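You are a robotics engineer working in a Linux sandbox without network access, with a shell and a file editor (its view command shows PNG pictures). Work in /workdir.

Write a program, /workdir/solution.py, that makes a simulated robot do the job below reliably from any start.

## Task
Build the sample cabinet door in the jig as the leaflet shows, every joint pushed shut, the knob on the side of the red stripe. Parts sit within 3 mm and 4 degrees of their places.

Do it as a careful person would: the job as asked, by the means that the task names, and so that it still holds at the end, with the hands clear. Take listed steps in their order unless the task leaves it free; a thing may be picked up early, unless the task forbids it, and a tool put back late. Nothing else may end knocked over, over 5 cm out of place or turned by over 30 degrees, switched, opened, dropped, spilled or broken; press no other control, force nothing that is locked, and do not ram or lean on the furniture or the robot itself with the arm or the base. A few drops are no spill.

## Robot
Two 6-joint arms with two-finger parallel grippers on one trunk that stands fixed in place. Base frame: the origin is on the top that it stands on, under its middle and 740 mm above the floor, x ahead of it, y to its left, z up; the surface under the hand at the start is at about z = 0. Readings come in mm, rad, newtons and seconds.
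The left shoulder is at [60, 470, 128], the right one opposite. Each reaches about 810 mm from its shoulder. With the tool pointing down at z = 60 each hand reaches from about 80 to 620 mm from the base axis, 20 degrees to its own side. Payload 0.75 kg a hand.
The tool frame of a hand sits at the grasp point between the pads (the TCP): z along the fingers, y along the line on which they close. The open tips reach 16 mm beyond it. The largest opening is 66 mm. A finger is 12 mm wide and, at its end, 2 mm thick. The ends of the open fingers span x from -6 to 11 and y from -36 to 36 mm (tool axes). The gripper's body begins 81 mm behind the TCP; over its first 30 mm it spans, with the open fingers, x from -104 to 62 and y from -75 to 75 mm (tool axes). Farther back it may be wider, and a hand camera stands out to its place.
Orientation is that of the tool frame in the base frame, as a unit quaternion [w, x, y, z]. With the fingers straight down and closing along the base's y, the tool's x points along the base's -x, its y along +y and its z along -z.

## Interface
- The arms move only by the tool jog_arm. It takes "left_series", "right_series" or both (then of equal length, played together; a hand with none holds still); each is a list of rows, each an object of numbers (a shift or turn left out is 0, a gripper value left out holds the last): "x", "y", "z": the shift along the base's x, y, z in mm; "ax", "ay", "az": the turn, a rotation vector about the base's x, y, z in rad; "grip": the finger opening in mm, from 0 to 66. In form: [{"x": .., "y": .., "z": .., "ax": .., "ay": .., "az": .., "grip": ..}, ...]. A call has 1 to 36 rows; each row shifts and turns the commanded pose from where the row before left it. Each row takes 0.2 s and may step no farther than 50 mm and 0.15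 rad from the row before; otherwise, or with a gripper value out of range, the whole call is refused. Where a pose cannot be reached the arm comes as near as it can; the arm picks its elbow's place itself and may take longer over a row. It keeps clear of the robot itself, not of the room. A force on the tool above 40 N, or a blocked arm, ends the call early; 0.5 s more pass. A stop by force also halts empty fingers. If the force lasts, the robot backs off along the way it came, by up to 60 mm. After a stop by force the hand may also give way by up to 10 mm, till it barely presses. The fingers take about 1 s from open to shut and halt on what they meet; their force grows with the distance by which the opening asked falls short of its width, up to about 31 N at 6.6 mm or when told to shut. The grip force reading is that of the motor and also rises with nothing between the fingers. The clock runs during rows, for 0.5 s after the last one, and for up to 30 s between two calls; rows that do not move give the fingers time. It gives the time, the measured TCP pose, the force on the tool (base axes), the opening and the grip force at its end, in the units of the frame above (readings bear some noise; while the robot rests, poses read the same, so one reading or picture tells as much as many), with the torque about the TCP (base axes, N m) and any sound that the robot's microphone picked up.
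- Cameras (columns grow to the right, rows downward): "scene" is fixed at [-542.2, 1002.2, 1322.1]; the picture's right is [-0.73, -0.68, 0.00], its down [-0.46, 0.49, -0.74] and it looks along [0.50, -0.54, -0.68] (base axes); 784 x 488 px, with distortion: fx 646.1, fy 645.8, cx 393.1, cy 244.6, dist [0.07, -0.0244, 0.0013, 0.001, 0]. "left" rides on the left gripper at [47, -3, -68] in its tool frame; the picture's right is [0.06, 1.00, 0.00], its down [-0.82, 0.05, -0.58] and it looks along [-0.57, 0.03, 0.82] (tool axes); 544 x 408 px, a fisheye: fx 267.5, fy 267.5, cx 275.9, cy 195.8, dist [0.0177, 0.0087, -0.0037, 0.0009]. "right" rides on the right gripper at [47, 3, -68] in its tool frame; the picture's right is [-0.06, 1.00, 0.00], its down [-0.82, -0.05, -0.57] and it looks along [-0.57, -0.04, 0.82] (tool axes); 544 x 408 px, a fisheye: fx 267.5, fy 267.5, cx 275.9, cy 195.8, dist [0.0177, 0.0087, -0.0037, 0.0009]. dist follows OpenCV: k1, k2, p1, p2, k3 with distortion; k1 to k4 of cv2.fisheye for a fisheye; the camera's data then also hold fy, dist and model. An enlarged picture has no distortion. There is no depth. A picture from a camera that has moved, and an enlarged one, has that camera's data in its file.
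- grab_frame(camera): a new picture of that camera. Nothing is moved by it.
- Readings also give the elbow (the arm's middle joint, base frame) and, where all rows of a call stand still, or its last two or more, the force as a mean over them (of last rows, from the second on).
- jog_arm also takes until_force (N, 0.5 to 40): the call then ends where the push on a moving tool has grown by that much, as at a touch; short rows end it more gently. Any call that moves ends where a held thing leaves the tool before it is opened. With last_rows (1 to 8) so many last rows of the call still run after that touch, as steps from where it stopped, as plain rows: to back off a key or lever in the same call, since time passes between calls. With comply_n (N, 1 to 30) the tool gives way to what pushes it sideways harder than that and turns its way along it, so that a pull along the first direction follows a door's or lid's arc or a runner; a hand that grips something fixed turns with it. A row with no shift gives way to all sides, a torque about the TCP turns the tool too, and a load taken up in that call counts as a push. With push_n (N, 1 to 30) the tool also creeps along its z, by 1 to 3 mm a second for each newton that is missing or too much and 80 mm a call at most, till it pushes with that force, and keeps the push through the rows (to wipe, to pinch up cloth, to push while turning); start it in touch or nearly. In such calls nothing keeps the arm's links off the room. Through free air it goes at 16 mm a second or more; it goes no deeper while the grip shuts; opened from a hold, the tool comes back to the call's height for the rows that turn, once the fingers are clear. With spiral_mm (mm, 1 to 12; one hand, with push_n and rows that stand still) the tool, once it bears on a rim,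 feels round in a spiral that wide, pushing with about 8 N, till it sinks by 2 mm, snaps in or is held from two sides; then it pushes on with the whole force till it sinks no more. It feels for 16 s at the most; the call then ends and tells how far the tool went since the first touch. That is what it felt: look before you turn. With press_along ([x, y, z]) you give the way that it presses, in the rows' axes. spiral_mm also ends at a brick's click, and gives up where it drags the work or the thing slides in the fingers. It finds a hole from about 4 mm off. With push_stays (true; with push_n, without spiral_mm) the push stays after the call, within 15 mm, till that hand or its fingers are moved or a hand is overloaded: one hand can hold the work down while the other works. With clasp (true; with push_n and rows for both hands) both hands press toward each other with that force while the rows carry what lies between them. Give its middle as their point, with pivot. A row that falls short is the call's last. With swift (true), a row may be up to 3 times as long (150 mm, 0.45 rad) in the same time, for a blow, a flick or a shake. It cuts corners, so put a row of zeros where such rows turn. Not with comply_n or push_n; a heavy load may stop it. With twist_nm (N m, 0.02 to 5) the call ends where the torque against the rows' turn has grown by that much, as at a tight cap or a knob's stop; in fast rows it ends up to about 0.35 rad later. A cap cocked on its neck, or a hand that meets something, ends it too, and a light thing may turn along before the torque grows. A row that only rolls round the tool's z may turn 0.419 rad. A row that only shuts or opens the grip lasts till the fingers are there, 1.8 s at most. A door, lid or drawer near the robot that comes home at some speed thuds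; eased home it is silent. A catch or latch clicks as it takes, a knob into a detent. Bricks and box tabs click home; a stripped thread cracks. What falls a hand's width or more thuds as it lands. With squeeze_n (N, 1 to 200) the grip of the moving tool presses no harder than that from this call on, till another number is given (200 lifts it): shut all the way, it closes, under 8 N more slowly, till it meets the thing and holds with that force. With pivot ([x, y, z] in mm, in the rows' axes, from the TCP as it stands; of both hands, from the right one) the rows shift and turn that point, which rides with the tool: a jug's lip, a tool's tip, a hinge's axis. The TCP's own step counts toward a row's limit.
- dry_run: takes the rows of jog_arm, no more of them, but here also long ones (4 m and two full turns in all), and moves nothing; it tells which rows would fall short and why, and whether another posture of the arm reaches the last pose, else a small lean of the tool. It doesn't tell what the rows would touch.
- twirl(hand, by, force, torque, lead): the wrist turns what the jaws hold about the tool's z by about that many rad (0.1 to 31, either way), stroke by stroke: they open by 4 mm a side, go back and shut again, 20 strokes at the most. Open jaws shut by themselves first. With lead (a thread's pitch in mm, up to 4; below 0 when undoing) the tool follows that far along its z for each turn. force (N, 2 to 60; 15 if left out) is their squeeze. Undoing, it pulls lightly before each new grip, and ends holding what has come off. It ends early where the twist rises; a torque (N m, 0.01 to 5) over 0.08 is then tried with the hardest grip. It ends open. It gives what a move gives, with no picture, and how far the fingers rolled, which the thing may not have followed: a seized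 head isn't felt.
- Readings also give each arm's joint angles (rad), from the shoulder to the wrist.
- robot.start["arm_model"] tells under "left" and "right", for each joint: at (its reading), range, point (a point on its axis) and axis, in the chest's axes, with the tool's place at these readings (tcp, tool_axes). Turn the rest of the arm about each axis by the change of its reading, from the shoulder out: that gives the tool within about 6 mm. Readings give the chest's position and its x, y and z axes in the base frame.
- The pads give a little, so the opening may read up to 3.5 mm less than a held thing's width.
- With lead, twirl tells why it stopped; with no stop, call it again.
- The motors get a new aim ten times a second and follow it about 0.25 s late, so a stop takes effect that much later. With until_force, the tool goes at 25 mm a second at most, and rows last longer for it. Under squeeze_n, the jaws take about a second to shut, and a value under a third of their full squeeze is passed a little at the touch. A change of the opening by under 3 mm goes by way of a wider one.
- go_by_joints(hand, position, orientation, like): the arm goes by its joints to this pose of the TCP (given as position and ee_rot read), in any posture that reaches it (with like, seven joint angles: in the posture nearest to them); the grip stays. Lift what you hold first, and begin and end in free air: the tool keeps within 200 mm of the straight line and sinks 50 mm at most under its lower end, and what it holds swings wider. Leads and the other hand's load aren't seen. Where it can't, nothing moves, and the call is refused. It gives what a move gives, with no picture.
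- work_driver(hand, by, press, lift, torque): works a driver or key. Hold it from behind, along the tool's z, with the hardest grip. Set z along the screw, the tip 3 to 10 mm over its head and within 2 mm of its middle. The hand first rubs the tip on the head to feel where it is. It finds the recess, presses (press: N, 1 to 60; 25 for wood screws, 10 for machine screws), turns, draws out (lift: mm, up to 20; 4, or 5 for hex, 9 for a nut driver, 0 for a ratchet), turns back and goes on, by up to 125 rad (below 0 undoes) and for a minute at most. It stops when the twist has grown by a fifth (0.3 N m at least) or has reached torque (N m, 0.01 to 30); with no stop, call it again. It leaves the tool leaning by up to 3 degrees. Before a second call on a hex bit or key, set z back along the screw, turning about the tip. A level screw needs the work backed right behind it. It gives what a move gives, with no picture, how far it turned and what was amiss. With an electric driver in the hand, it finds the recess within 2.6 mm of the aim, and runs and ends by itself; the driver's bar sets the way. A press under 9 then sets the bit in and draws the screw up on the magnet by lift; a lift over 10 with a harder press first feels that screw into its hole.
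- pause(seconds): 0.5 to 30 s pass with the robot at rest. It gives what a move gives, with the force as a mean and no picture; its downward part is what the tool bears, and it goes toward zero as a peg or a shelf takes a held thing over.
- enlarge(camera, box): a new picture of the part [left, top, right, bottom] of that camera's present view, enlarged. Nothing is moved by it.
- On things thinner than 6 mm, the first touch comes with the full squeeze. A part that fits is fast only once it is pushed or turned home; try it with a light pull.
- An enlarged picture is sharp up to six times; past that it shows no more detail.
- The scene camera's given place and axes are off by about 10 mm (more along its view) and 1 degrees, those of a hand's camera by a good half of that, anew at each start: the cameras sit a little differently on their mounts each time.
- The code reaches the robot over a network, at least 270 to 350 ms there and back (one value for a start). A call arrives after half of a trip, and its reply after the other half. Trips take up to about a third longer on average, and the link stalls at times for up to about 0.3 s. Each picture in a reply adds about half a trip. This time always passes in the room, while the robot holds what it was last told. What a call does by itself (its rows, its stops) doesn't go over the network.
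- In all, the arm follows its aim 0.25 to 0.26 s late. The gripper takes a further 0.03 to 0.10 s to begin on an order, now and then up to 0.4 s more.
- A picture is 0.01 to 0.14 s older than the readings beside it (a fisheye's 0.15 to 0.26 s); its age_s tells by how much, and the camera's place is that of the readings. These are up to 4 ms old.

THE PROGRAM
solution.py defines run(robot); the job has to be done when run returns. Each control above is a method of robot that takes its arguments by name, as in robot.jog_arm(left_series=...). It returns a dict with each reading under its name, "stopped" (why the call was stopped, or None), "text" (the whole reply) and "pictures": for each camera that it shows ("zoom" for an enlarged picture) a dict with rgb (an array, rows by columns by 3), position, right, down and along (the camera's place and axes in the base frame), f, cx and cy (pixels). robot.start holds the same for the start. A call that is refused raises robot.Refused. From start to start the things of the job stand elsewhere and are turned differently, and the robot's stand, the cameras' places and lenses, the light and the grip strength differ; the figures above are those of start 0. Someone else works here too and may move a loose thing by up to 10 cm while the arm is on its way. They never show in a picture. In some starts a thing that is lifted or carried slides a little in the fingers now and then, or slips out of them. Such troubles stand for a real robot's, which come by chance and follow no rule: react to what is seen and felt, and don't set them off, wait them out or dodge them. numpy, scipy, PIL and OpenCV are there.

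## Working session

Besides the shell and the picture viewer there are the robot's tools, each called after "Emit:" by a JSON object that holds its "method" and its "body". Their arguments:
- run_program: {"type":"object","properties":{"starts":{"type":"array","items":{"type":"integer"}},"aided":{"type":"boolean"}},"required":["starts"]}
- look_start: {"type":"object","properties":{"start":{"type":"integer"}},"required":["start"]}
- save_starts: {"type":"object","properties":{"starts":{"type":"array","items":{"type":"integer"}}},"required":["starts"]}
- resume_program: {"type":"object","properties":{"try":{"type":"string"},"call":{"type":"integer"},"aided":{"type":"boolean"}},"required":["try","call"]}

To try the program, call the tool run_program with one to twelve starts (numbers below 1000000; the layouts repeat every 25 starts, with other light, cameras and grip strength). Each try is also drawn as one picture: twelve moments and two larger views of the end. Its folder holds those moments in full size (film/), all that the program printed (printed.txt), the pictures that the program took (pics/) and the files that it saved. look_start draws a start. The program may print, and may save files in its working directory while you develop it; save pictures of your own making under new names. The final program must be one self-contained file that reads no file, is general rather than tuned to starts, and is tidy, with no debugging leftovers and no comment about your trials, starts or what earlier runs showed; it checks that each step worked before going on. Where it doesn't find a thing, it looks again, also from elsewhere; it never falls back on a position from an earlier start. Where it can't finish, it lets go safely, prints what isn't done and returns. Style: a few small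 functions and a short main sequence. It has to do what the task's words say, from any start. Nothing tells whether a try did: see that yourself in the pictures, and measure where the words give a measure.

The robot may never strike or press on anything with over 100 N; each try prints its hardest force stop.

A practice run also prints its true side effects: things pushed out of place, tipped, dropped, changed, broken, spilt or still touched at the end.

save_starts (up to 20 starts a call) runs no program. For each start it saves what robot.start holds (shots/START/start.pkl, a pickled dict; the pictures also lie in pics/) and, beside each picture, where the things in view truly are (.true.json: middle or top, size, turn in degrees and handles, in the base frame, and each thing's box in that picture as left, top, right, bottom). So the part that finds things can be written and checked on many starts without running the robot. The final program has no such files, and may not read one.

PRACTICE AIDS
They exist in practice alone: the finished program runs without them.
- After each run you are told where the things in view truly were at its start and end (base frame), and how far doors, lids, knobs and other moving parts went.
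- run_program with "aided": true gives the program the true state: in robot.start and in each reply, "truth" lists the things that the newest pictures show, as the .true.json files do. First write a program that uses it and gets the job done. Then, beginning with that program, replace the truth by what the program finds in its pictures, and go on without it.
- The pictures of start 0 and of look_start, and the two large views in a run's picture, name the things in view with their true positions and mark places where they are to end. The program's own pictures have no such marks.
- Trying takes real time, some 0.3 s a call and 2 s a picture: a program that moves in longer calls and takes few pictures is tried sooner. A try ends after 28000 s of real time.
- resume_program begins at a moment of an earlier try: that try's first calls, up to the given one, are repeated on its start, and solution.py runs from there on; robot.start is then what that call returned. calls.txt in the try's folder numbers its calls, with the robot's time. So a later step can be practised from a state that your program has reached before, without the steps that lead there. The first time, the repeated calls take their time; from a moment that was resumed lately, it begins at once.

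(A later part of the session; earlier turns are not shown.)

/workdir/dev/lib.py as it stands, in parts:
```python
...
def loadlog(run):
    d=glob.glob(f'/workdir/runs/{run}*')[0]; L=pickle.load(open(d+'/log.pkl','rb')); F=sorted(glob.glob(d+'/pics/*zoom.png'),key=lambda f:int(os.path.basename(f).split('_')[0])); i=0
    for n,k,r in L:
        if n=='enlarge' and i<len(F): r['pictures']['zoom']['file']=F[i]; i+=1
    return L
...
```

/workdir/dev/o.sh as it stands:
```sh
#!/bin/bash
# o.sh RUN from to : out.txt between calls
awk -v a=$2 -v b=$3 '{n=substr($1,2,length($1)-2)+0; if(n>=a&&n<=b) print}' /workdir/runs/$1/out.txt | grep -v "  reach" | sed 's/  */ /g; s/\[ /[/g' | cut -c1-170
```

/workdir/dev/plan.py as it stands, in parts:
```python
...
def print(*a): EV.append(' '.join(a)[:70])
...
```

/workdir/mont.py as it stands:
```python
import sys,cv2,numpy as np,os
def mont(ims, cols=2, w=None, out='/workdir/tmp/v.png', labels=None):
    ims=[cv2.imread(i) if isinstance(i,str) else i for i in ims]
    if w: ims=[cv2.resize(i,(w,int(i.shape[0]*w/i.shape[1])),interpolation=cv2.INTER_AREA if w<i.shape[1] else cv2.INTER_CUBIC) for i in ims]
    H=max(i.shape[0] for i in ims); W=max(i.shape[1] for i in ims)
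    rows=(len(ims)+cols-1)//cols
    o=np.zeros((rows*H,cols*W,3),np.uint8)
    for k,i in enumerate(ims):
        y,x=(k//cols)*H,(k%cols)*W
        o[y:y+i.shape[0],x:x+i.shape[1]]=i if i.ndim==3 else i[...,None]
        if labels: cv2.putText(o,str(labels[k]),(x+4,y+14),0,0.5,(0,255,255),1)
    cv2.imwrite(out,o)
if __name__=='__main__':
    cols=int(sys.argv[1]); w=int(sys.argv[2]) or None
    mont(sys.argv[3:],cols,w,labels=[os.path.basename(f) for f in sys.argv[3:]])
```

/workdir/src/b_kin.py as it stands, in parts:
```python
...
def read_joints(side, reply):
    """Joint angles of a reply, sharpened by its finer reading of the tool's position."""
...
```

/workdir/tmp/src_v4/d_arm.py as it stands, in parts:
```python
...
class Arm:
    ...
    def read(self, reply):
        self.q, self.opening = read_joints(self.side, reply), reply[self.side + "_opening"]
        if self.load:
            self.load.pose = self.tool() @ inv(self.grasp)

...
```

Emit:
{"method": "run_program", "body": {"starts": [112,113,115,117,119,120,121,124,125,126,127,128], "aided": true}}

```text
start 112: the program ran to its end; ended at 1552 s after 669 calls; force stops 0; side effects: none; picture: runs/020_start112/film.png
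truly, at the start (base frame, mm): plain stile middle [395.0, 176.0, 20.0], turned 102.0 degrees; knob stile middle [141.0, 169.0, 20.0], turned 114.0 degrees; end rail middle [534.0, 415.0, 10.0], turned -139.0 degrees; end rail middle [365.0, 592.0, 10.0], turned -178.0 degrees; middle rail middle [272.0, 628.0, 10.0], turned -6.0 degrees; door panel middle [182.0, -126.0, 72.0], turned -91.0 degrees; door panel middle [272.0, -127.0, 72.0], turned -91.0 degrees; dome middle [385.0, -472.0, 18.0], turned 180.0 degrees; seedling plug middle [305.0, -472.0, 33.0], turned -40.0 degrees; dome middle [385.0, -389.0, 18.0], turned 180.0 degrees; dome middle [385.0, -555.0, 18.0], turned 180.0 degrees; seedling plug middle [305.0, -389.0, 33.0], turned 10.0 degrees; seedling plug middle [305.0, -555.0, 33.0], turned -90.0 degrees; plant basket middle [225.0, -472.0, 25.0], turned -90.0 degrees; plant basket middle [225.0, -389.0, 25.0], turned -90.0 degrees; plant basket middle [225.0, -555.0, 25.0], turned -90.0 degrees
truly, at the end (base frame, mm): plain stile middle [310.0, 130.0, 32.0], turned 90.0 degrees; knob stile middle [300.0, 129.0, 192.0], turned -90.0 degrees; end rail middle [309.0, 259.0, 112.0], turned -90.0 degrees; end rail middle [309.0, -1.0, 112.0], turned 90.0 degrees; middle rail middle [309.0, 129.0, 112.0], turned -90.0 degrees; door panel middle [309.0, 194.0, 112.0], turned -90.0 degrees; door panel middle [309.0, 63.0, 112.0], turned -90.0 degrees; seedling plug middle [305.0, -389.0, 33.0], turned 10.0 degrees; seedling plug middle [305.0, -472.0, 33.0], turned -40.0 degrees; plant basket middle [225.0, -389.0, 25.0], turned -90.0 degrees; rail holder middle [325.0, 420.0, 12.0], turned -90.0 degrees; plant basket middle [225.0, -472.0, 25.0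], turned -90.0 degrees; dome middle [385.0, -389.0, 18.0], turned 180.0 degrees; dome middle [385.0, -472.0, 18.0], turned 180.0 degrees; seedling plug middle [305.0, -555.0, 33.0], turned -90.0 degrees; dome middle [385.0, -555.0, 18.0], turned 180.0 degrees

start 113: the program ran to its end; ended at 1951 s after 830 calls; force stops 0; side effects: none; picture: runs/020_start113/film.png
truly, at the start (base frame, mm): plain stile middle [428.0, -37.0, 20.0], turned 102.0 degrees; knob stile middle [117.0, 164.0, 20.0], turned 87.0 degrees; end rail middle [391.0, 188.0, 10.0], turned 102.0 degrees; end rail middle [225.0, 114.0, 10.0], turned 150.0 degrees; middle rail middle [217.0, 356.0, 10.0], turned -85.0 degrees; door panel middle [212.0, -329.0, 72.0], turned -127.0 degrees; door panel middle [283.0, -384.0, 72.0], turned -127.0 degrees; rail holder middle [325.0, 270.0, 12.0], turned -90.0 degrees; door leaflet middle [606.0, 68.0, 133.0], turned -88.0 degrees; panel holder middle [249.0, -358.0, 13.0], turned -127.0 degrees
truly, at the end (base frame, mm): plain stile middle [310.0, -20.0, 32.0], turned 90.0 degrees; knob stile middle [300.0, -19.0, 192.0], turned -90.0 degrees; end rail middle [310.0, 111.0, 112.0], turned -90.0 degrees; end rail middle [310.0, -150.0, 112.0], turned 90.0 degrees; middle rail middle [310.0, -19.0, 112.0], turned -90.0 degrees; door panel middle [310.0, 45.0, 112.0], turned -90.0 degrees; door panel middle [310.0, -84.0, 112.0], turned 90.0 degrees; panel holder middle [249.0, -358.0, 13.0], turned -127.0 degrees; seedling plug middle [305.0, -539.0, 33.0], turned 10.0 degrees; rail holder middle [325.0, 270.0, 12.0], turned -90.0 degrees; dome middle [385.0, -539.0, 18.0], turned 180.0 degrees; seedling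 plug middle [305.0, -622.0, 33.0], turned -40.0 degrees; dome middle [385.0, -622.0, 18.0], turned 180.0 degrees

start 115: the program ran to its end; ended at 1555 s after 678 calls; force stops 0; side effects: none; picture: runs/020_start115/film.png
truly, at the start (base frame, mm): plain stile middle [390.0, -162.0, 20.0], turned -86.0 degrees; knob stile middle [151.0, 97.0, 20.0], turned -90.0 degrees; end rail middle [15.0, 255.0, 10.0], turned 82.0 degrees; end rail middle [456.0, 170.0, 10.0], turned -17.0 degrees; middle rail middle [527.0, 412.0, 10.0], turned 53.0 degrees; door panel middle [203.0, -293.0, 72.0], turned -72.0 degrees; door panel middle [289.0, -266.0, 72.0], turned -72.0 degrees; rail holder middle [325.0, 320.0, 12.0], turned -90.0 degrees; panel holder middle [248.0, -279.0, 13.0], turned -72.0 degrees; door leaflet middle [614.0, 82.0, 133.0], turned -90.0 degrees
truly, at the end (base frame, mm): plain stile middle [310.0, 30.0, 32.0], turned -90.0 degrees; knob stile middle [300.0, 31.0, 192.0], turned -90.0 degrees; end rail middle [310.0, -99.0, 112.0], turned 90.0 degrees; end rail middle [310.0, 161.0, 112.0], turned -90.0 degrees; middle rail middle [310.0, 31.0, 112.0], turned -90.0 degrees; door panel middle [310.0, 96.0, 112.0], turned -90.0 degrees; door panel middle [310.0, -34.0, 112.0], turned -90.0 degrees; seedling plug middle [305.0, -489.0, 33.0], turned 10.0 degrees; plant basket middle [225.0, -489.0, 25.0], turned -90.0 degrees; rail holder middle [325.0, 320.0, 12.0], turned -90.0 degrees; dome middle [385.0, -489.0, 18.0], turned 180.0 degrees; panel holder middle [246.0, -280.0, 13.0], turned -72.0 degrees; seedling plug middle [305.0, -572.0, 33.0], turned -40.0 degrees; plant basket middle [225.0, -572.0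, 25.0], turned -90.0 degrees; dome middle [385.0, -572.0, 18.0], turned 180.0 degrees; seedling plug middle [305.0, -655.0, 33.0], turned -90.0 degrees

start 117: the program ran to its end; ended at 2040 s after 859 calls; force stops 0; side effects: none; picture: runs/020_start117/film.png
truly, at the start (base frame, mm): plain stile middle [422.0, 3.0, 20.0], turned 89.0 degrees; knob stile middle [185.0, -4.0, 20.0], turned 63.0 degrees; end rail middle [270.0, 447.0, 10.0], turned 120.0 degrees; end rail middle [517.0, 400.0, 10.0], turned -88.0 degrees; middle rail middle [478.0, 116.0, 10.0], turned 161.0 degrees; door panel middle [156.0, -235.0, 72.0], turned -100.0 degrees; door panel middle [245.0, -251.0, 72.0], turned -100.0 degrees; rail holder middle [325.0, 320.0, 12.0], turned -90.0 degrees; panel holder middle [202.0, -244.0, 13.0], turned -100.0 degrees; door leaflet middle [618.0, 32.0, 133.0], turned -90.0 degrees
truly, at the end (base frame, mm): plain stile middle [310.0, 30.0, 32.0], turned 90.0 degrees; knob stile middle [300.0, 31.0, 192.0], turned -90.0 degrees; end rail middle [310.0, 161.0, 112.0], turned -90.0 degrees; end rail middle [309.0, -99.0, 112.0], turned 90.0 degrees; middle rail middle [310.0, 31.0, 112.0], turned -90.0 degrees; door panel middle [309.0, 97.0, 112.0], turned -90.0 degrees; door panel middle [309.0, -33.0, 112.0], turned -90.0 degrees; seedling plug middle [305.0, -489.0, 33.0], turned 10.0 degrees; plant basket middle [225.0, -489.0, 25.0], turned -90.0 degrees; dome middle [385.0, -489.0, 18.0], turned 180.0 degrees; rail holder middle [325.0, 320.0, 12.0], turned -90.0 degrees; seedling plug middle [305.0, -572.0, 33.0], turned -40.0 degrees; plant basket middle [225.0, -572.0, 25.0], turned -90.0 degrees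; panel holder middle [202.0, -244.0, 13.0], turned -100.0 degrees; dome middle [385.0, -572.0, 18.0], turned 180.0 degrees; seedling plug middle [305.0, -655.0, 33.0], turned -90.0 degrees

start 119: the program ran to its end; ended at 1577 s after 671 calls; force stops 0; side effects: none; picture: runs/020_start119/film.png
truly, at the start (base frame, mm): plain stile middle [119.0, -121.0, 20.0], turned 89.0 degrees; knob stile middle [438.0, -100.0, 20.0], turned 105.0 degrees; end rail middle [273.0, 405.0, 10.0], turned 9.0 degrees; end rail middle [116.0, 249.0, 10.0], turned 137.0 degrees; middle rail middle [518.0, 222.0, 10.0], turned 175.0 degrees; door panel middle [336.0, -417.0, 72.0], turned -76.0 degrees; door panel middle [423.0, -396.0, 72.0], turned -76.0 degrees; rail holder middle [325.0, 220.0, 12.0], turned -90.0 degrees; panel holder middle [381.0, -406.0, 13.0], turned -76.0 degrees; door leaflet middle [612.0, -100.0, 133.0], turned -89.0 degrees
truly, at the end (base frame, mm): plain stile middle [310.0, -70.0, 32.0], turned 90.0 degrees; knob stile middle [300.0, -70.0, 192.0], turned -90.0 degrees; end rail middle [309.0, -200.0, 112.0], turned 90.0 degrees; end rail middle [310.0, 60.0, 112.0], turned -90.0 degrees; middle rail middle [310.0, -70.0, 112.0], turned -90.0 degrees; door panel middle [310.0, -135.0, 112.0], turned 90.0 degrees; door panel middle [310.0, -5.0, 112.0], turned 90.0 degrees; panel holder middle [381.0, -406.0, 13.0], turned -76.0 degrees; seedling plug middle [305.0, -589.0, 33.0], turned 10.0 degrees; rail holder middle [325.0, 220.0, 12.0], turned -90.0 degrees; dome middle [385.0, -589.0, 18.0], turned 180.0 degrees; seedling plug middle [305.0, -672.0, 33.0], turned -40.0 degrees

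start 120: the program ran to its end; ended at 1812 s after 780 calls; force stops 0; side effects: none; picture: runs/020_start120/film.png
truly, at the start (base frame, mm): plain stile middle [466.0, -118.0, 20.0], turned 93.0 degrees; knob stile middle [95.0, -23.0, 20.0], turned 94.0 degrees; end rail middle [380.0, 58.0, 16.0], turned -165.0 degrees; end rail middle [384.0, 266.0, 10.0], turned 3.0 degrees; middle rail middle [378.0, -87.0, 10.0], turned -180.0 degrees; door panel middle [265.0, -407.0, 72.0], turned -68.0 degrees; door panel middle [348.0, -373.0, 72.0], turned -68.0 degrees; door leaflet middle [609.0, -84.0, 133.0], turned -91.0 degrees; rail holder middle [238.0, 267.0, 12.0], turned -109.0 degrees; panel holder middle [308.0, -389.0, 13.0], turned -68.0 degrees
truly, at the end (base frame, mm): plain stile middle [310.0, -69.0, 32.0], turned -90.0 degrees; knob stile middle [301.0, -70.0, 192.0], turned -90.0 degrees; end rail middle [311.0, -200.0, 112.0], turned 90.0 degrees; end rail middle [311.0, 61.0, 112.0], turned -90.0 degrees; middle rail middle [311.0, -69.0, 112.0], turned -90.0 degrees; door panel middle [311.0, -5.0, 112.0], turned 90.0 degrees; door panel middle [311.0, -134.0, 112.0], turned 90.0 degrees; panel holder middle [308.0, -389.0, 13.0], turned -68.0 degrees; seedling plug middle [305.0, -589.0, 33.0], turned 10.0 degrees; rail holder middle [238.0, 267.0, 12.0], turned -109.0 degrees; plant basket middle [225.0, -589.0, 25.0], turned -90.0 degrees; dome middle [385.0, -589.0, 18.0], turned 180.0 degrees; seedling plug middle [305.0, -672.0, 33.0], turned -40.0 degrees; plant basket middle [225.0, -672.0, 25.0], turned -90.0 degrees

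start 121: the program ran to its end; ended at 2747 s after 1023 calls; force stops 0; side effects: none; picture: runs/020_start121/film.png
truly, at the start (base frame, mm): plain stile middle [454.0, 190.0, 20.0], turned -89.0 degrees; knob stile middle [226.0, 185.0, 20.0], turned -88.0 degrees; end rail middle [112.0, 154.0, 10.0], turned 39.0 degrees; end rail middle [491.0, 515.0, 10.0], turned -15.0 degrees; middle rail middle [95.0, 322.0, 10.0], turned 94.0 degrees; door panel middle [221.0, -70.0, 72.0], turned -102.0 degrees; door panel middle [309.0, -89.0, 72.0], turned -102.0 degrees; dome middle [385.0, -455.0, 18.0], turned 180.0 degrees; seedling plug middle [305.0, -455.0, 33.0], turned -90.0 degrees; dome middle [385.0, -372.0, 18.0], turned 180.0 degrees; seedling plug middle [305.0, -372.0, 33.0], turned -40.0 degrees; plant basket middle [225.0, -455.0, 25.0], turned -90.0 degrees; dome middle [385.0, -289.0, 18.0], turned 180.0 degrees; plant basket middle [225.0, -372.0, 25.0], turned -90.0 degrees; seedling plug middle [305.0, -289.0, 33.0], turned 10.0 degrees; plant basket middle [225.0, -289.0, 25.0], turned -90.0 degrees
truly, at the end (base frame, mm): plain stile middle [310.0, 230.0, 32.0], turned -90.0 degrees; knob stile middle [300.0, 229.0, 192.0], turned -90.0 degrees; end rail middle [310.0, 359.0, 112.0], turned -90.0 degrees; end rail middle [309.0, 99.0, 112.0], turned 90.0 degrees; middle rail middle [310.0, 230.0, 112.0], turned 90.0 degrees; door panel middle [310.0, 166.0, 112.0], turned -90.0 degrees; door panel middle [310.0, 294.0, 112.0], turned -90.0 degrees; seedling plug middle [305.0, -372.0, 33.0], turned -40.0 degrees; seedling plug middle [305.0, -455.0, 33.0], turned -90.0 degrees; plant basket middle [225.0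, -372.0, 25.0], turned -90.0 degrees; plant basket middle [225.0, -455.0, 25.0], turned -90.0 degrees; seedling plug middle [305.0, -289.0, 33.0], turned 10.0 degrees; dome middle [385.0, -372.0, 18.0], turned 180.0 degrees; dome middle [385.0, -455.0, 18.0], turned 180.0 degrees; plant basket middle [225.0, -289.0, 25.0], turned -90.0 degrees; dome middle [385.0, -289.0, 18.0], turned 180.0 degrees

start 124: the program ran to its end; ended at 1552 s after 682 calls; force stops 0; side effects: none; picture: runs/020_start124/film.png
truly, at the start (base frame, mm): plain stile middle [435.0, -113.0, 20.0], turned -94.0 degrees; knob stile middle [139.0, -55.0, 20.0], turned 91.0 degrees; end rail middle [556.0, 247.0, 10.0], turned 1.0 degrees; end rail middle [364.0, 31.0, 32.0], turned -105.0 degrees; middle rail middle [433.0, 319.0, 10.0], turned 59.0 degrees; door panel middle [212.0, -381.0, 71.0], turned -69.0 degrees; door panel middle [291.0, -351.0, 72.0], turned -69.0 degrees; rail holder middle [325.0, 220.0, 12.0], turned -90.0 degrees; panel holder middle [251.0, -367.0, 13.0], turned -69.0 degrees; door leaflet middle [614.0, -70.0, 133.0], turned -90.0 degrees
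truly, at the end (base frame, mm): plain stile middle [310.0, -70.0, 32.0], turned 90.0 degrees; knob stile middle [300.0, -70.0, 192.0], turned -90.0 degrees; end rail middle [309.0, 61.0, 112.0], turned -90.0 degrees; end rail middle [309.0, -200.0, 112.0], turned 90.0 degrees; middle rail middle [309.0, -70.0, 112.0], turned 90.0 degrees; door panel middle [309.0, -3.0, 112.0], turned 90.0 degrees; door panel middle [310.0, -134.0, 112.0], turned 90.0 degrees; panel holder middle [251.0, -367.0, 13.0], turned -69.0 degrees; seedling plug middle [305.0, -589.0, 33.0], turned 10.0 degrees; rail holder middle [325.0, 220.0, 12.0], turned -90.0 degrees; dome middle [385.0, -589.0, 18.0], turned 180.0 degrees; seedling plug middle [305.0, -672.0, 33.0], turned -40.0 degrees

start 125: the program ran to its end; ended at 2021 s after 846 calls; force stops 0; side effects: none; picture: runs/020_start125/film.png
truly, at the start (base frame, mm): plain stile middle [397.0, 73.0, 20.0], turned -96.0 degrees; knob stile middle [219.0, 100.0, 20.0], turned -94.0 degrees; end rail middle [104.0, 180.0, 10.0], turned -177.0 degrees; end rail middle [377.0, 357.0, 27.0], turned -140.0 degrees; middle rail middle [479.0, 205.0, 10.0], turned -14.0 degrees; door panel middle [309.0, -170.0, 72.0], turned -108.0 degrees; door panel middle [395.0, -198.0, 72.0], turned -108.0 degrees; panel holder middle [354.0, -185.0, 13.0], turned -108.0 degrees; door leaflet middle [614.0, 130.0, 133.0], turned -90.0 degrees; rail holder middle [325.0, 420.0, 12.0], turned -90.0 degrees; seedling plug middle [305.0, -389.0, 33.0], turned 10.0 degrees; dome middle [385.0, -389.0, 18.0], turned 180.0 degrees; plant basket middle [225.0, -389.0, 25.0], turned -90.0 degrees
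truly, at the end (base frame, mm): plain stile middle [310.0, 129.0, 32.0], turned 90.0 degrees; knob stile middle [301.0, 129.0, 192.0], turned -90.0 degrees; end rail middle [310.0, 259.0, 112.0], turned -90.0 degrees; end rail middle [310.0, -1.0, 112.0], turned 90.0 degrees; middle rail middle [310.0, 129.0, 112.0], turned -90.0 degrees; door panel middle [310.0, 63.0, 112.0], turned 90.0 degrees; door panel middle [310.0, 193.0, 112.0], turned 90.0 degrees; seedling plug middle [305.0, -389.0, 33.0], turned 10.0 degrees; seedling plug middle [305.0, -472.0, 33.0], turned -40.0 degrees; plant basket middle [225.0, -389.0, 25.0], turned -90.0 degrees; rail holder middle [325.0, 420.0, 12.0], turned -90.0 degrees; plant basket middle [225.0, -472.0, 25.0], turned -90.0 degrees; dome middle [385.0, -389.0, 18.0], turned 180.0 degrees; dome middle [385.0, -472.0, 18.0], turned 180.0 degrees; seedling plug middle [305.0, -555.0, 33.0], turned -90.0 degrees; plant basket middle [225.0, -555.0, 25.0], turned -90.0 degrees

start 126: the program ran to its end; ended at 1698 s after 733 calls; force stops 0; side effects: none; picture: runs/020_start126/film.png
truly, at the start (base frame, mm): plain stile middle [428.0, -82.0, 20.0], turned -91.0 degrees; knob stile middle [106.0, -168.0, 20.0], turned 161.0 degrees; end rail middle [155.0, 82.0, 10.0], turned 44.0 degrees; end rail middle [483.0, 189.0, 10.0], turned 179.0 degrees; middle rail middle [377.0, 168.0, 10.0], turned -93.0 degrees; door panel middle [361.0, -354.0, 72.0], turned -89.0 degrees; door panel middle [451.0, -353.0, 72.0], turned -89.0 degrees; panel holder middle [408.0, -354.0, 13.0], turned -89.0 degrees; rail holder middle [325.0, 270.0, 12.0], turned -90.0 degrees; door leaflet middle [607.0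, 36.0, 133.0], turned -88.0 degrees; seedling plug middle [305.0, -539.0, 33.0], turned 10.0 degrees; dome middle [385.0, -539.0, 18.0], turned 180.0 degrees; plant basket middle [225.0, -539.0, 25.0], turned -90.0 degrees; seedling plug middle [305.0, -622.0, 33.0], turned -40.0 degrees; dome middle [385.0, -622.0, 18.0], turned 180.0 degrees
truly, at the end (base frame, mm): plain stile middle [310.0, -20.0, 32.0], turned 90.0 degrees; knob stile middle [301.0, -20.0, 192.0], turned -90.0 degrees; end rail middle [311.0, 110.0, 112.0], turned -90.0 degrees; end rail middle [310.0, -150.0, 112.0], turned 90.0 degrees; middle rail middle [310.0, -20.0, 112.0], turned -90.0 degrees; door panel middle [310.0, -86.0, 112.0], turned -90.0 degrees; door panel middle [310.0, 45.0, 112.0], turned -90.0 degrees; seedling plug middle [305.0, -539.0, 33.0], turned 10.0 degrees; panel holder middle [408.0, -354.0, 13.0], turned -89.0 degrees; rail holder middle [325.0, 270.0, 12.0], turned -90.0 degrees; dome middle [385.0, -539.0, 18.0], turned 180.0 degrees; seedling plug middle [305.0, -622.0, 33.0], turned -40.0 degrees; dome middle [385.0, -622.0, 18.0], turned 180.0 degrees

start 127: the program did not end by itself; ended at 148 s after 46 calls; force stops 0; side effects: none; picture: runs/020_start127/film.png
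truly, at the start (base frame, mm): plain stile middle [393.0, -56.0, 20.0], turned -84.0 degrees; knob stile middle [113.0, -8.0, 20.0], turned 101.0 degrees; end rail middle [144.0, 330.0, 10.0], turned 132.0 degrees; end rail middle [411.0, 166.0, 10.0], turned -116.0 degrees; middle rail middle [456.0, -64.0, 10.0], turned 177.0 degrees; door panel middle [145.0, -302.0, 72.0], turned -90.0 degrees; door panel middle [235.0, -303.0, 72.0], turned -90.0 degrees; rail holder middle [325.0, 270.0, 12.0], turned -90.0 degrees; panel holder middle [192.0, -303.0, 13.0], turned -90.0 degrees; door leaflet middle [614.0, -20.0, 133.0], turned -90.0 degrees; seedling plug middle [305.0, -539.0, 33.0], turned 10.0 degrees; dome middle [385.0, -539.0, 18.0], turned 180.0 degrees; plant basket middle [225.0, -539.0, 25.0], turned -90.0 degrees
truly, at the end (base frame, mm): plain stile middle [393.0, -56.0, 20.0], turned -84.0 degrees; knob stile middle [113.0, -8.0, 20.0], turned 101.0 degrees; end rail middle [144.0, 330.0, 10.0], turned 132.0 degrees; end rail middle [411.0, 166.0, 10.0], turned -116.0 degrees; middle rail middle [456.0, -64.0, 10.0], turned 177.0 degrees; door panel middle [145.0, -302.0, 72.0], turned -90.0 degrees; door panel middle [235.0, -303.0, 72.0], turned -90.0 degrees; seedling plug middle [305.0, -539.0, 33.0], turned 10.0 degrees; plant basket middle [225.0, -539.0, 25.0], turned -90.0 degrees; panel holder middle [192.0, -303.0, 13.0], turned -90.0 degrees; rail holder middle [325.0, 270.0, 12.0], turned -90.0 degrees; dome middle [385.0, -539.0, 18.0], turned 180.0 degrees; seedling plug middle [305.0, -622.0, 33.0], turned -40.0 degrees; plant basket middle [225.0, -622.0, 25.0], turned -90.0 degrees; dome middle [385.0, -622.0, 18.0],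 turned 180.0 degrees

start 128: the program ran to its end; ended at 4996 s after 1744 calls; force stops 0; side effects: none; picture: runs/020_start128/film.png
truly, at the start (base frame, mm): plain stile middle [432.0, -149.0, 20.0], turned 78.0 degrees; knob stile middle [181.0, 1.0, 20.0], turned 72.0 degrees; end rail middle [188.0, 188.0, 10.0], turned 65.0 degrees; end rail middle [443.0, 98.0, 10.0], turned 72.0 degrees; middle rail middle [391.0, 200.0, 10.0], turned -86.0 degrees; door panel middle [182.0, -250.0, 72.0], turned -127.0 degrees; door panel middle [254.0, -304.0, 72.0], turned -127.0 degrees; rail holder middle [325.0, 270.0, 12.0], turned -90.0 degrees; panel holder middle [219.0, -278.0, 13.0], turned -127.0 degrees; door leaflet middle [614.0, -20.0, 133.0], turned -90.0 degrees
truly, at the end (base frame, mm): plain stile middle [310.0, -20.0, 32.0], turned 90.0 degrees; knob stile middle [301.0, -19.0, 192.0], turned -90.0 degrees; end rail middle [311.0, 111.0, 112.0], turned -90.0 degrees; end rail middle [310.0, -150.0, 112.0], turned 90.0 degrees; middle rail middle [311.0, -20.0, 112.0], turned -90.0 degrees; door panel middle [310.0, -84.0, 112.0], turned 90.0 degrees; door panel middle [310.0, 46.0, 112.0], turned 90.0 degrees; seedling plug middle [305.0, -539.0, 33.0], turned 10.0 degrees; plant basket middle [225.0, -539.0, 25.0], turned -90.0 degrees; rail holder middle [325.0, 270.0, 12.0], turned -90.0 degrees; panel holder middle [219.0, -278.0, 13.0], turned -127.0 degrees; dome middle [385.0, -539.0, 18.0], turned 180.0 degrees; seedling plug middle [305.0, -622.0, 33.0], turned -40.0 degrees; plant basket middle [225.0, -622.0, 25.0], turned -90.0 degrees; dome middle [385.0, -622.0, 18.0], turned 180.0 degrees
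```

```bash
cd /workdir; ls runs/020_start127; cat runs/020_start127/printed.txt | tail -5; tail -3 runs/020_start127/out.txt; tail -3 runs/020_start127/calls.txt; dmesg 2>/dev/null | tail -5 | cut -c1-250; free -m; grep -h END runs/020*/out.txt; wc -l tmp/pl_c.txt; grep -E "FAIL|Trouble|margin|groove|Error" tmp/pl_c.txt | grep -v "108.*margin -0.20 go$" | cut -c1-400
```

```text
calls.txt
film
film.png
out.txt
pics
printed.txt
solution.py
44 140.8 s jog_arm
45 141.1 s enlarge
46 147.8 s jog_arm
               total        used        free      shared  buff/cache   available
Mem:            3984         364        3264          13         590        3620
Swap:              0           0           0
[669] END sim 1552.0 cpu 95 MB 366 pics 160
[830] END sim 1951.2 cpu 118 MB 367 pics 202
[678] END sim 1555.1 cpu 100 MB 367 pics 168
[859] END sim 2039.5 cpu 127 MB 367 pics 222
[671] END sim 1576.5 cpu 100 MB 367 pics 167
[780] END sim 1812.0 cpu 101 MB 367 pics 171
[1023] END sim 2746.7 cpu 216 MB 368 pics 305
[682] END sim 1551.8 cpu 98 MB 367 pics 160
[846] END sim 2020.4 cpu 116 MB 366 pics 191
[733] END sim 1697.8 cpu 97 MB 367 pics 165
[1744] END sim 4995.4 cpu 462 MB 419 pics 572
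184 tmp/pl_c.txt
016_start110 4 OK 2761 118 3 15 | groove view 0.18
019_start119 4 OK 2727 113 2 21 | groove view 0.36
016_start110 6 OK 3109 124 5 16 | groove view 0.18
016_start104 8 OK 2777 115 2 13 | groove view 0.45
016_start108 8 OK 2601 114 3 12 | margin -0.19 go
019_start118 8 FAIL 7359 259 1 20 | Trouble: there is no room to grip the end rail. x15
019_start122 8 OK 3230 121 4 16 | groove view 0.45
016_start110 9 OK 2462 113 2 13 | groove view 0.36
016_start108 10 OK 2680 113 2 12 | margin -0.19 go
016_start110 10 OK 2578 116 3 13 | groove view 0.36
```

```bash
cd /workdir; python dev/sum.py '020*' | cut -c1-1500
```

```text
020_start112 [669] END sim 1552.0 cpu 95
020_start113 [358] STOP stopped in row 9 (left hand): the held thing left the tool; the commanded pose is now the measured  | [358] Trouble: the middle rail slipped out of the fingers. | [428] pick middle rail 0.39 0.3 | [830] END sim 1951.2 cpu 118
020_start115 [174] pick end rail 0.46 0.45 | [678] END sim 1555.1 cpu 100
020_start117 [132] sight end rail 0.03 0.08 | [132] sight end rail 0.22 0.23 | [132] Trouble: the end rail is not where it was. | [622] pick panel 0.48 0.6 | [744] STOP stopped in row 10 (left hand): the held thing left the tool; the commanded pose is now the measured | [744] Trouble: the knob stile slipped out of the fingers. | [859] END sim 2039.5 cpu 127
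020_start119 [671] END sim 1576.5 cpu 100
020_start120 [70] put aside middle rail | [780] END sim 1812.0 cpu 101
020_start121 [67] EVENT ['left hand out of reach, approached as far as the arm can'] | [67] Trouble: left hand out of reach, approached as far as the arm can. | [130] EVENT ['left hand out of reach, approached as far as the arm can'] | [130] Trouble: left hand out of reach, approached as far as the arm can. | [191] EVENT ['left hand out of reach, approached as far as the arm can'] | [191] Trouble: left hand out of reach, approached as far as the arm can. | [255] put aside knob stile | [542] EVENT ['left hand out of reach, approached as far as the arm can'] | [542] Trouble: left hand out of reach, approached as far as the arm can. | [598] EVENT ['left hand out of reach, approached as far as the arm can'] | [598] Trouble: left hand out of reach, approached as far as the arm can. | [655] EVENT ['left hand out of reach, approached as far as the arm can'] | [655] Trouble: left hand out of reach, approached as far as the arm can. | [788] pick panel 0.5 0.44 | [1023] END sim 2746.7 cpu 216
020_start124 [71] put aside end rail | [682] END sim 1551.8 cpu 98
020_start125 [76] put aside knob stile | [370] sight middle rail 0.12 0.08 | [370] sight middle rail 0.17 0.1 | [370] Trouble: the middle rail is not where it was. | [779] find_in_hand knob stile 0.43 0.37 | [846] END sim 2020.4 cpu 116
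020_start126 [534] sight panel 0.64 0.37 | [733] END sim 1697.8 cpu 97
020_start127 
020_start128 [70] put aside middle rail | [92] pick middle rail 0.48 0.23 | [271] STOP stopped in row 10 (left hand): the held thing left the tool; the commanded pose is now the measured | [271] Trouble: the end rail slipped out of the fingers. | [714] pick panel 0.37 0.45 | [841] STOP stopped in row 24 (right hand): the held thing left the tool; the commanded pose is now the measure | [841] Trouble: the knob stile slipped out of the fingers. | [921] Trouble: a rail is not to be seen. | [1006] Trouble: a rail is not to be seen. | [1072] Trouble: a stile is not to be seen. | [1138] Trouble: a stile is not to be seen. | [1205] Trouble: a stile is not to be seen. | [1271] Trouble: a stile is not to be seen. | [1338] Trouble: a stile is not to be seen. | [1406] Trouble: a stile is not to be seen. | [1474] Trouble: a stile is not to be seen. | [1539] Trouble: a stile is not to be seen. | [1607] Trouble: a stile is not to be seen. | [1674] Trouble: a stile is not to be seen. | [1740] Trouble: a stile is not to be seen. | [1744] Not fitted: plain stile, end rail, end rail, middle rail, panel, panel, knob stile. | [1744] END sim 4995.4 cpu 462
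door                 841 [0.   0.55 0.64 0.7  0.75]
find_in_hand panel   10 [0.59 0.6  0.68 0.74 0.74] [0.48 0.5  0.64 0.71 0.72]
find_in_hand rail    31 [0.59 0.63 0.68 0.7  0.74] [0.5  0.57 0.64 0.67 0.7 ]
find_in_hand stile   5 [0.43 0.47 0.64 0.71 0.71] [0.37 0.42 0.63 0.71 0.72]
grip miss            123 [-2.89 -0.92  0.07  1.08  1.97] [-3.93 -0.98  0.03  1.02  2.53] [-3.37 -1.78 -0.79  0.01  1.42]
lowered              78 [0.   0.1  0.7  1.63 5.3 ] [0.   0.17 0.7  1.9  3.1 ] [0.   0.07 0.3  1.06 8.8 ]
measure panel        67 [0.53 0.56 0.67 0.72 0.74] [0.54 0.56 0.64 0.69 0.71]
measure rail         105 [0.62 0.64 0.68 0.71 0.74] [0.48 0.54 0.6  0.66 0.71]
measure stile        67 [0.6  0.66 0.7  0.73 0.76] [0.52 0.63 0.68 0.72 0.73]
pick panel           22 [0.37 0.5  0.65 0.72 0.73] [0.44 0.49 0.66 0.71 0.74]
pick rail            36 [0.39 0.54 0.65 0.69 0.71] [0.23 0.54 0.63 0.69 0.71]
pick stile           24 [0.57 0.62 0.66 0.7  0.71] [0.56 0.59 0.63 0.67 0.69]
pressed              76 [0.   0.2  0.55 1.75 3.3 ] [0.  0.2 0.7 2.2 3.6] [0.  0.  0.3 1.  1.7]
reach                421 [0. 0. 1. 2. 3.] [0.   0.3  0.76 1.3  2.32] [0.  0.1 0.7 1.8 6.3] [0.   0.14 0.24 0.46 0.76]
sight panel          59 [0.55 0.6  0.72 0.75 0.76] [0.37 0.58 0.69 0.75 0.76]
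sight rail           140 [0.03 0.59 0.69 0.73 0.75] [0.08 0.53 0.66 0.72 0.76]
sight stile          56 [0.63 0.67 0.71 0.74 0.75] [0.54 0.59 0.65 0.68 0.7 ]
```

```bash
cd /workdir; dev/o.sh 020_start128 780 1010; echo; dev/o.sh 020_start121 55 68;  dev/o.sh 020_start121 520 545
```

```text
[806] lowered [-0.7 -2.3 1.2 0.3 0.3 -0.6] [1. 1. 10.]
[808] pressed [-0.2 -1.3 1.3 0.2 0.7 -1.1] [4. -7. -1.]
[819] fit measure panel 0.56 0.55 [-0.5 -0.5 1.6 -1.6 -0.2 -0.4]
[819] door [0.46 0.56 0.59 0.63 0.57 0.59]
[819] CK advance 819
[823] fit sight knob stile 0.71 0.59 [-1.9 -0.5 -0. -0.1 0.2 0.1]
[825] fit sight knob stile 0.69 0.57 [-0.1 0.1 0.4 -0.1 -0.1 0. ]
[837] grip right 19 18.4 [-0.53 -0.03 -3.05 -0. -0.01 -0. ] [0. 0. 10.] [-0.26 0. -0.97]
[839] fit pick knob stile 0.64 0.56 [-0.3 0.6 -1.1 -0.5 -0.3 -0. ]
[839] CK advance 839
[839] costs 0.9 5.4
[841] STOP stopped in row 24 (right hand): the held thing left the tool; the commanded pose is now the measured one
[841] Trouble: the knob stile slipped out of the fingers.
[886] search stile 0.41 [-40. 608. 20.]
[891] search stile 0.36 [348. -15. 17.]
[897] search stile 0.49 [337. -9. 13.]
[897] search rail 0.44 [279. -52. 22.]
[901] search rail 0.43 [279. -54. 22.]
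[905] search rail 0.41 [279. -53. 22.]
[909] search rail 0.39 [278. -41. 23.]
[913] search rail 0.4 [278. -83. 23.]
[917] search rail 0.41 [278. -85. 22.]
[921] Trouble: a rail is not to be seen.
[962] search stile 0.49 [314. -20. 11.]
[962] search stile 0.44 [337. -13. 12.]
[966] search stile 0.42 [309. -21. 19.]
[970] search stile 0.46 [313. -20. 12.]
[974] search stile 0.48 [313. -20. 11.]
[974] search rail 0.36 [313. -151. 114.]
[978] search rail 0.39 [279. 68. 22.]
[982] search rail 0.48 [293. -22. 16.]
[982] search rail 0.38 [279. 41. 22.]
[986] search rail 0.39 [279. 42. 21.]
[990] search rail 0.34 [314. 110. 111.]
[994] search rail 0.37 [279. 41. 21.]
[998] search rail 0.35 [314. -151. 113.]
[1002] search rail 0.34 [314. -151. 113.]
[1006] Trouble: a rail is not to be seen.

[56] side stile 0.74
[58] groove stile [-4. 16.]
[58] stiles [[[0.02, 0.05, 0.03, 0.01], [1.0, 1.0, 0.0, 0.0]], [[0.18, 0.6, 0.02, 0.16], [-1.0, -1.0, 0.0, 0.0]]]
[60] groove rail [34. 46.]
[62] groove rail [54. 42.]
[64] groove rail [18. 35.]
[66] groove rail [48. 29.]
[67] EVENT ['left hand out of reach, approached as far as the arm can']
[67] Trouble: left hand out of reach, approached as far as the arm can.
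[526] lowered [2.1 0.3 0.9 -0.1 0.2 0. ] [9. 14. 15.]
[528] pressed [1.8 -0.1 0.5 0.1 0.4 0.1] [-9. -14. -7.]
[538] fit measure end rail 0.69 0.65 [-0. -0.4 -0.6 -0.1 -0. -0.1]
[538] door [0.54 0.68 0.68]
[538] CK advance 538
[541] fit sight middle rail 0.7 0.7 [-0.5 -1.1 -0.7 0.2 0.1 0.1]
[542] EVENT ['left hand out of reach, approached as far as the arm can']
[542] Trouble: left hand out of reach, approached as far as the arm can.
```

```bash
cd /workdir; ls runs/020_start128/film; python - <<'EOF'
exec(open('/workdir/dev/lib.py').read())
L=loadlog('020_start128')
for i in (839,840,841,842,843,844,845): 
    n,k,r=L[i]; print(i,n,r.get('time_s'),r.get('right_opening'),r.get('right_position'),[(x['name'],x['centre'],x.get('tilt'),x['yaw']) for x in r.get('truth') or [] if 'knob' in x['name']])
print(L[841][2]['text'][:1200])
for i in range(845,900):
    n,k,r=L[i]
    t=[(x['name'],x['centre'],x.get('tilt'),x['yaw']) for x in r.get('truth') or [] if 'knob' in x['name']]
    if t: print(i,t)
L=loadlog('020_start121')
for i in (67,542):
    n,k,r=L[i]; print(i,n,len(k['left_series'])); print(r['text'][:900]); print(read_joints('left',L[i-2][2] if 'left_position' in L[i-2][2] else L[i-3][2]),read_joints('left',r))
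EOF
```

```text
00_0s.png
01_78s.png
02_238s.png
03_462s.png
04_895s.png
05_1231s.png
06_1686s.png
07_2310s.png
08_3155s.png
09_3687s.png
10_4307s.png
11_4996s.png
839 enlarge None None None [('knob stile', [181.0, 2.0, 149.0], 0, 72.0)]
840 jog_arm 1939.6 18.5 [250.7, -23.9, 303.6] [('knob stile', [247.0, -22.0, 273.0], 16, -37.0)]
841 jog_arm 1945.4 0.0 [310.1, -32.1, 272.8] [('knob stile', [301.0, -19.0, 192.0], 0, -90.0)]
842 jog_arm 1946.7 0.0 [310.1, -32.1, 272.8] [('knob stile', [301.0, -19.0, 192.0], 0, -90.0)]
843 jog_arm 1947.9 0.0 [310.1, -32.1, 272.8] [('knob stile', [301.0, -19.0, 192.0], 0, -90.0)]
844 jog_arm 1949.6 29.1 [310.1, -32.3, 273.0] [('knob stile', [301.0, -19.0, 192.0], 0, -90.0)]
845 jog_arm 1951.9 29.1 [309.1, -45.0, 319.2] [('knob stile', [301.0, -19.0, 192.0], 0, -90.0)]
time_s: 1945.4
left_position: [301.2, 396.5, 375.1]
left_ee_rot: [0.268, 0.145, 0.951, -0.041]
left_force: [1.1, -0.9, 3.2]
left_moment: [0.07, 0.27, 0.09]
left_opening: 66.1
left_finger_force: 0.1
left_joint angles: [0.291, -0.597, 0.0, 1.698, 0.005, 1.492, -0.009]
left_elbow: [-54.0, 502.4, 409.5]
right_position: [310.1, -32.1, 272.8]
right_ee_rot: [-0.1, 0.69, 0.713, 0.074]
right_force: [2.8, 3.7, 2.3]
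right_moment: [-0.12, 0.14, 0.01]
right_opening: 0.0
right_finger_force: 25.9
right_joint angles: [0.984, 0.438, 0.0, 0.82, 0.171, 1.695, 2.559]
right_elbow: [157.7, -319.9, 374.4]
right joints allow a turn about the tool's z of: [0.349, -5.585]
chest position: [-0.0, -0.1, 128.1]
chest axes: [[1.0, 0.0, 0.0], [0.0, 1.0, 0.0], [0.0, 0.0, 1.0]]
stopped in row 24 (right hand): the held thing left the tool; the commanded pose is now the measured one
845 [('knob stile', [301.0, -19.0, 192.0], 0, -90.0)]
846 [('knob stile', [301.0, -19.0, 192.0], 0, -90.0)]
847 [('knob stile', [301.0, -19.0, 192.0], 0, -90.0)]
848 [('knob stile', [301.0, -19.0, 192.0], 0, -90.0)]
849 [('knob stile', [301.0, -19.0, 192.0], 0, -90.0)]
850 [('knob stile', [301.0, -19.0, 192.0], 0, -90.0)]
851 [('knob stile', [301.0, -19.0, 192.0], 0, -90.0)]
852 [('knob stile', [301.0, -19.0, 192.0], 0, -90.0)]
853 [('knob stile', [301.0, -19.0, 192.0], 0, -90.0)]
854 [('knob stile', [301.0, -19.0, 192.0], 0, -90.0)]
855 [('knob stile', [301.0, -19.0, 192.0], 0, -90.0)]
856 [('knob stile', [301.0, -19.0, 192.0], 0, -90.0)]
857 [('knob stile', [301.0, -19.0, 192.0], 0, -90.0)]
858 [('knob stile', [301.0, -19.0, 192.0], 0, -90.0)]
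859 [('knob stile', [301.0, -19.0, 192.0], 0, -90.0)]
860 [('knob stile', [301.0, -19.0, 192.0], 0, -90.0)]
861 [('knob stile', [301.0, -19.0, 192.0], 0, -90.0)]
862 [('knob stile', [301.0, -19.0, 192.0], 0, -90.0)]
863 [('knob stile', [301.0, -19.0, 192.0], 0, -90.0)]
864 [('knob stile', [301.0, -19.0, 192.0], 0, -90.0)]
865 [('knob stile', [301.0, -19.0, 192.0], 0, -90.0)]
866 [('knob stile', [301.0, -19.0, 192.0], 0, -90.0)]
867 [('knob stile', [301.0, -19.0, 192.0], 0, -90.0)]
868 [('knob stile', [301.0, -19.0, 192.0], 0, -90.0)]
869 [('knob stile', [301.0, -19.0, 192.0], 0, -90.0)]
870 [('knob stile', [301.0, -19.0, 192.0], 0, -90.0)]
871 [('knob stile', [301.0, -19.0, 192.0], 0, -90.0)]
872 [('knob stile', [301.0, -19.0, 192.0], 0, -90.0)]
873 [('knob stile', [301.0, -19.0, 192.0], 0, -90.0)]
874 [('knob stile', [301.0, -19.0, 192.0], 0, -90.0)]
875 [('knob stile', [301.0, -19.0, 192.0], 0, -90.0)]
876 [('knob stile', [301.0, -19.0, 192.0], 0, -90.0)]
877 [('knob stile', [301.0, -19.0, 192.0], 0, -90.0)]
878 [('knob stile', [301.0, -19.0, 192.0], 0, -90.0)]
879 [('knob stile', [301.0, -19.0, 192.0], 0, -90.0)]
880 [('knob stile', [301.0, -19.0, 192.0], 0, -90.0)]
881 [('knob stile', [301.0, -19.0, 192.0], 0, -90.0)]
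882 [('knob stile', [301.0, -19.0, 192.0], 0, -90.0)]
883 [('knob stile', [301.0, -19.0, 192.0], 0, -90.0)]
884 [('knob stile', [301.0, -19.0, 192.0], 0, -90.0)]
885 [('knob stile', [301.0, -19.0, 192.0], 0, -90.0)]
886 [('knob stile', [301.0, -19.0, 192.0], 0, -90.0)]
887 [('knob stile', [301.0, -19.0, 192.0], 0, -90.0)]
888 [('knob stile', [301.0, -19.0, 192.0], 0, -90.0)]
889 [('knob stile', [301.0, -19.0, 192.0], 0, -90.0)]
890 [('knob stile', [301.0, -19.0, 192.0], 0, -90.0)]
891 [('knob stile', [301.0, -19.0, 192.0], 0, -90.0)]
892 [('knob stile', [301.0, -19.0, 192.0], 0, -90.0)]
893 [('knob stile', [301.0, -19.0, 192.0], 0, -90.0)]
894 [('knob stile', [301.0, -19.0, 192.0], 0, -90.0)]
895 [('knob stile', [301.0, -19.0, 192.0], 0, -90.0)]
896 [('knob stile', [301.0, -19.0, 192.0], 0, -90.0)]
897 [('knob stile', [301.0, -19.0, 192.0], 0, -90.0)]
898 [('knob stile', [301.0, -19.0, 192.0], 0, -90.0)]
899 [('knob stile', [301.0, -19.0, 192.0], 0, -90.0)]
67 jog_arm 27
time_s: 232.5
left_position: [188.7, 408.4, 103.6]
left_ee_rot: [-0.357, 0.035, 0.898, -0.256]
left_force: [10.6, 2.5, -2.2]
left_moment: [0.03, 0.25, -0.12]
left_opening: 66.0
left_finger_force: 0.0
left_joint angles: [-0.098, -0.058, 0.0, 2.379, 0.38, 1.662, -0.312]
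left_elbow: [103.6, 474.3, 431.6]
left hand out of reach, approached as far as the arm can: row 24 (row 24: the arm would meet the robot's body; short by 4.0 mm and 0.017 rad)
right_position: [297.2, -396.8, 375.5]
right_ee_rot: [0.267, -0.144, 0.952, 0.039]
right_force: [-0.2, -0.6, -0.9]
right_moment: [0.01, -0.01, -0.01]
right_opening: 65.8
right_finger_force: 0.1
right_joint angles: [0.3, -0.606, 0.0, 1.7, -0.003, 1.503, -0.002]
right_elbow: [-54.9, -505.8, 410.2]
left joints allow a turn about the tool's z of: [2.618, -3.316]
chest position: [0.1, 0.0, 128.0]
chest axes: [[1.0, 0.0, 0.0], [0.0, 1.0, 0.0], [0.0, 0.0, 1.
[ 0.15  0.56  1.   -0.12  1.74 -1.92] [ 0.1  -0.06  2.38 -0.38  1.66  0.31]
542 jog_arm 6
time_s: 1510.0
left_position: [11.6, 316.5, 52.2]
left_ee_rot: [-0.008, 0.928, 0.041, 0.371]
left_force: [-2.9, -0.6, 6.9]
left_moment: [0.21, -0.25, 0.15]
left_opening: 66.0
left_finger_force: 0.0
left_joint angles: [2.423, -0.01, 0.0, 2.464, -0.443, 1.356, -0.384]
left_elbow: [17.8, 433.6, 427.3]
left hand out of reach, approached as far as the arm can: row 3 (row 3: the arm would meet the robot's body; short by 11.0 mm and 0.0 rad)
right_position: [298.7, -395.9, 375.0]
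right_ee_rot: [0.264, -0.143, 0.953, 0.039]
right_force: [1.2, -0.5, 1.5]
right_moment: [0.05, 0.04, 0.06]
right_opening: 66.3
right_finger_force: 0.1
right_joint angles: [0.305, -0.599, 0.0, 1.696, -0.007, 1.504, 0.007]
right_elbow: [-54.6, -507.9, 414.7]
left joints allow a turn about the tool's z of: [0.0, -2.269]
chest position: [0.1, 0.0, 128.0]
chest axes: [[1.0, 0.0, 0.0], [0.0, 1.0, 0.0], [0.0, 0.0, 1.0]]
[-2.45 -0.03  2.4   0.41  1.43  0.4 ] [-2.42 -0.01  2.46  0.44  1.36  0.38]
```

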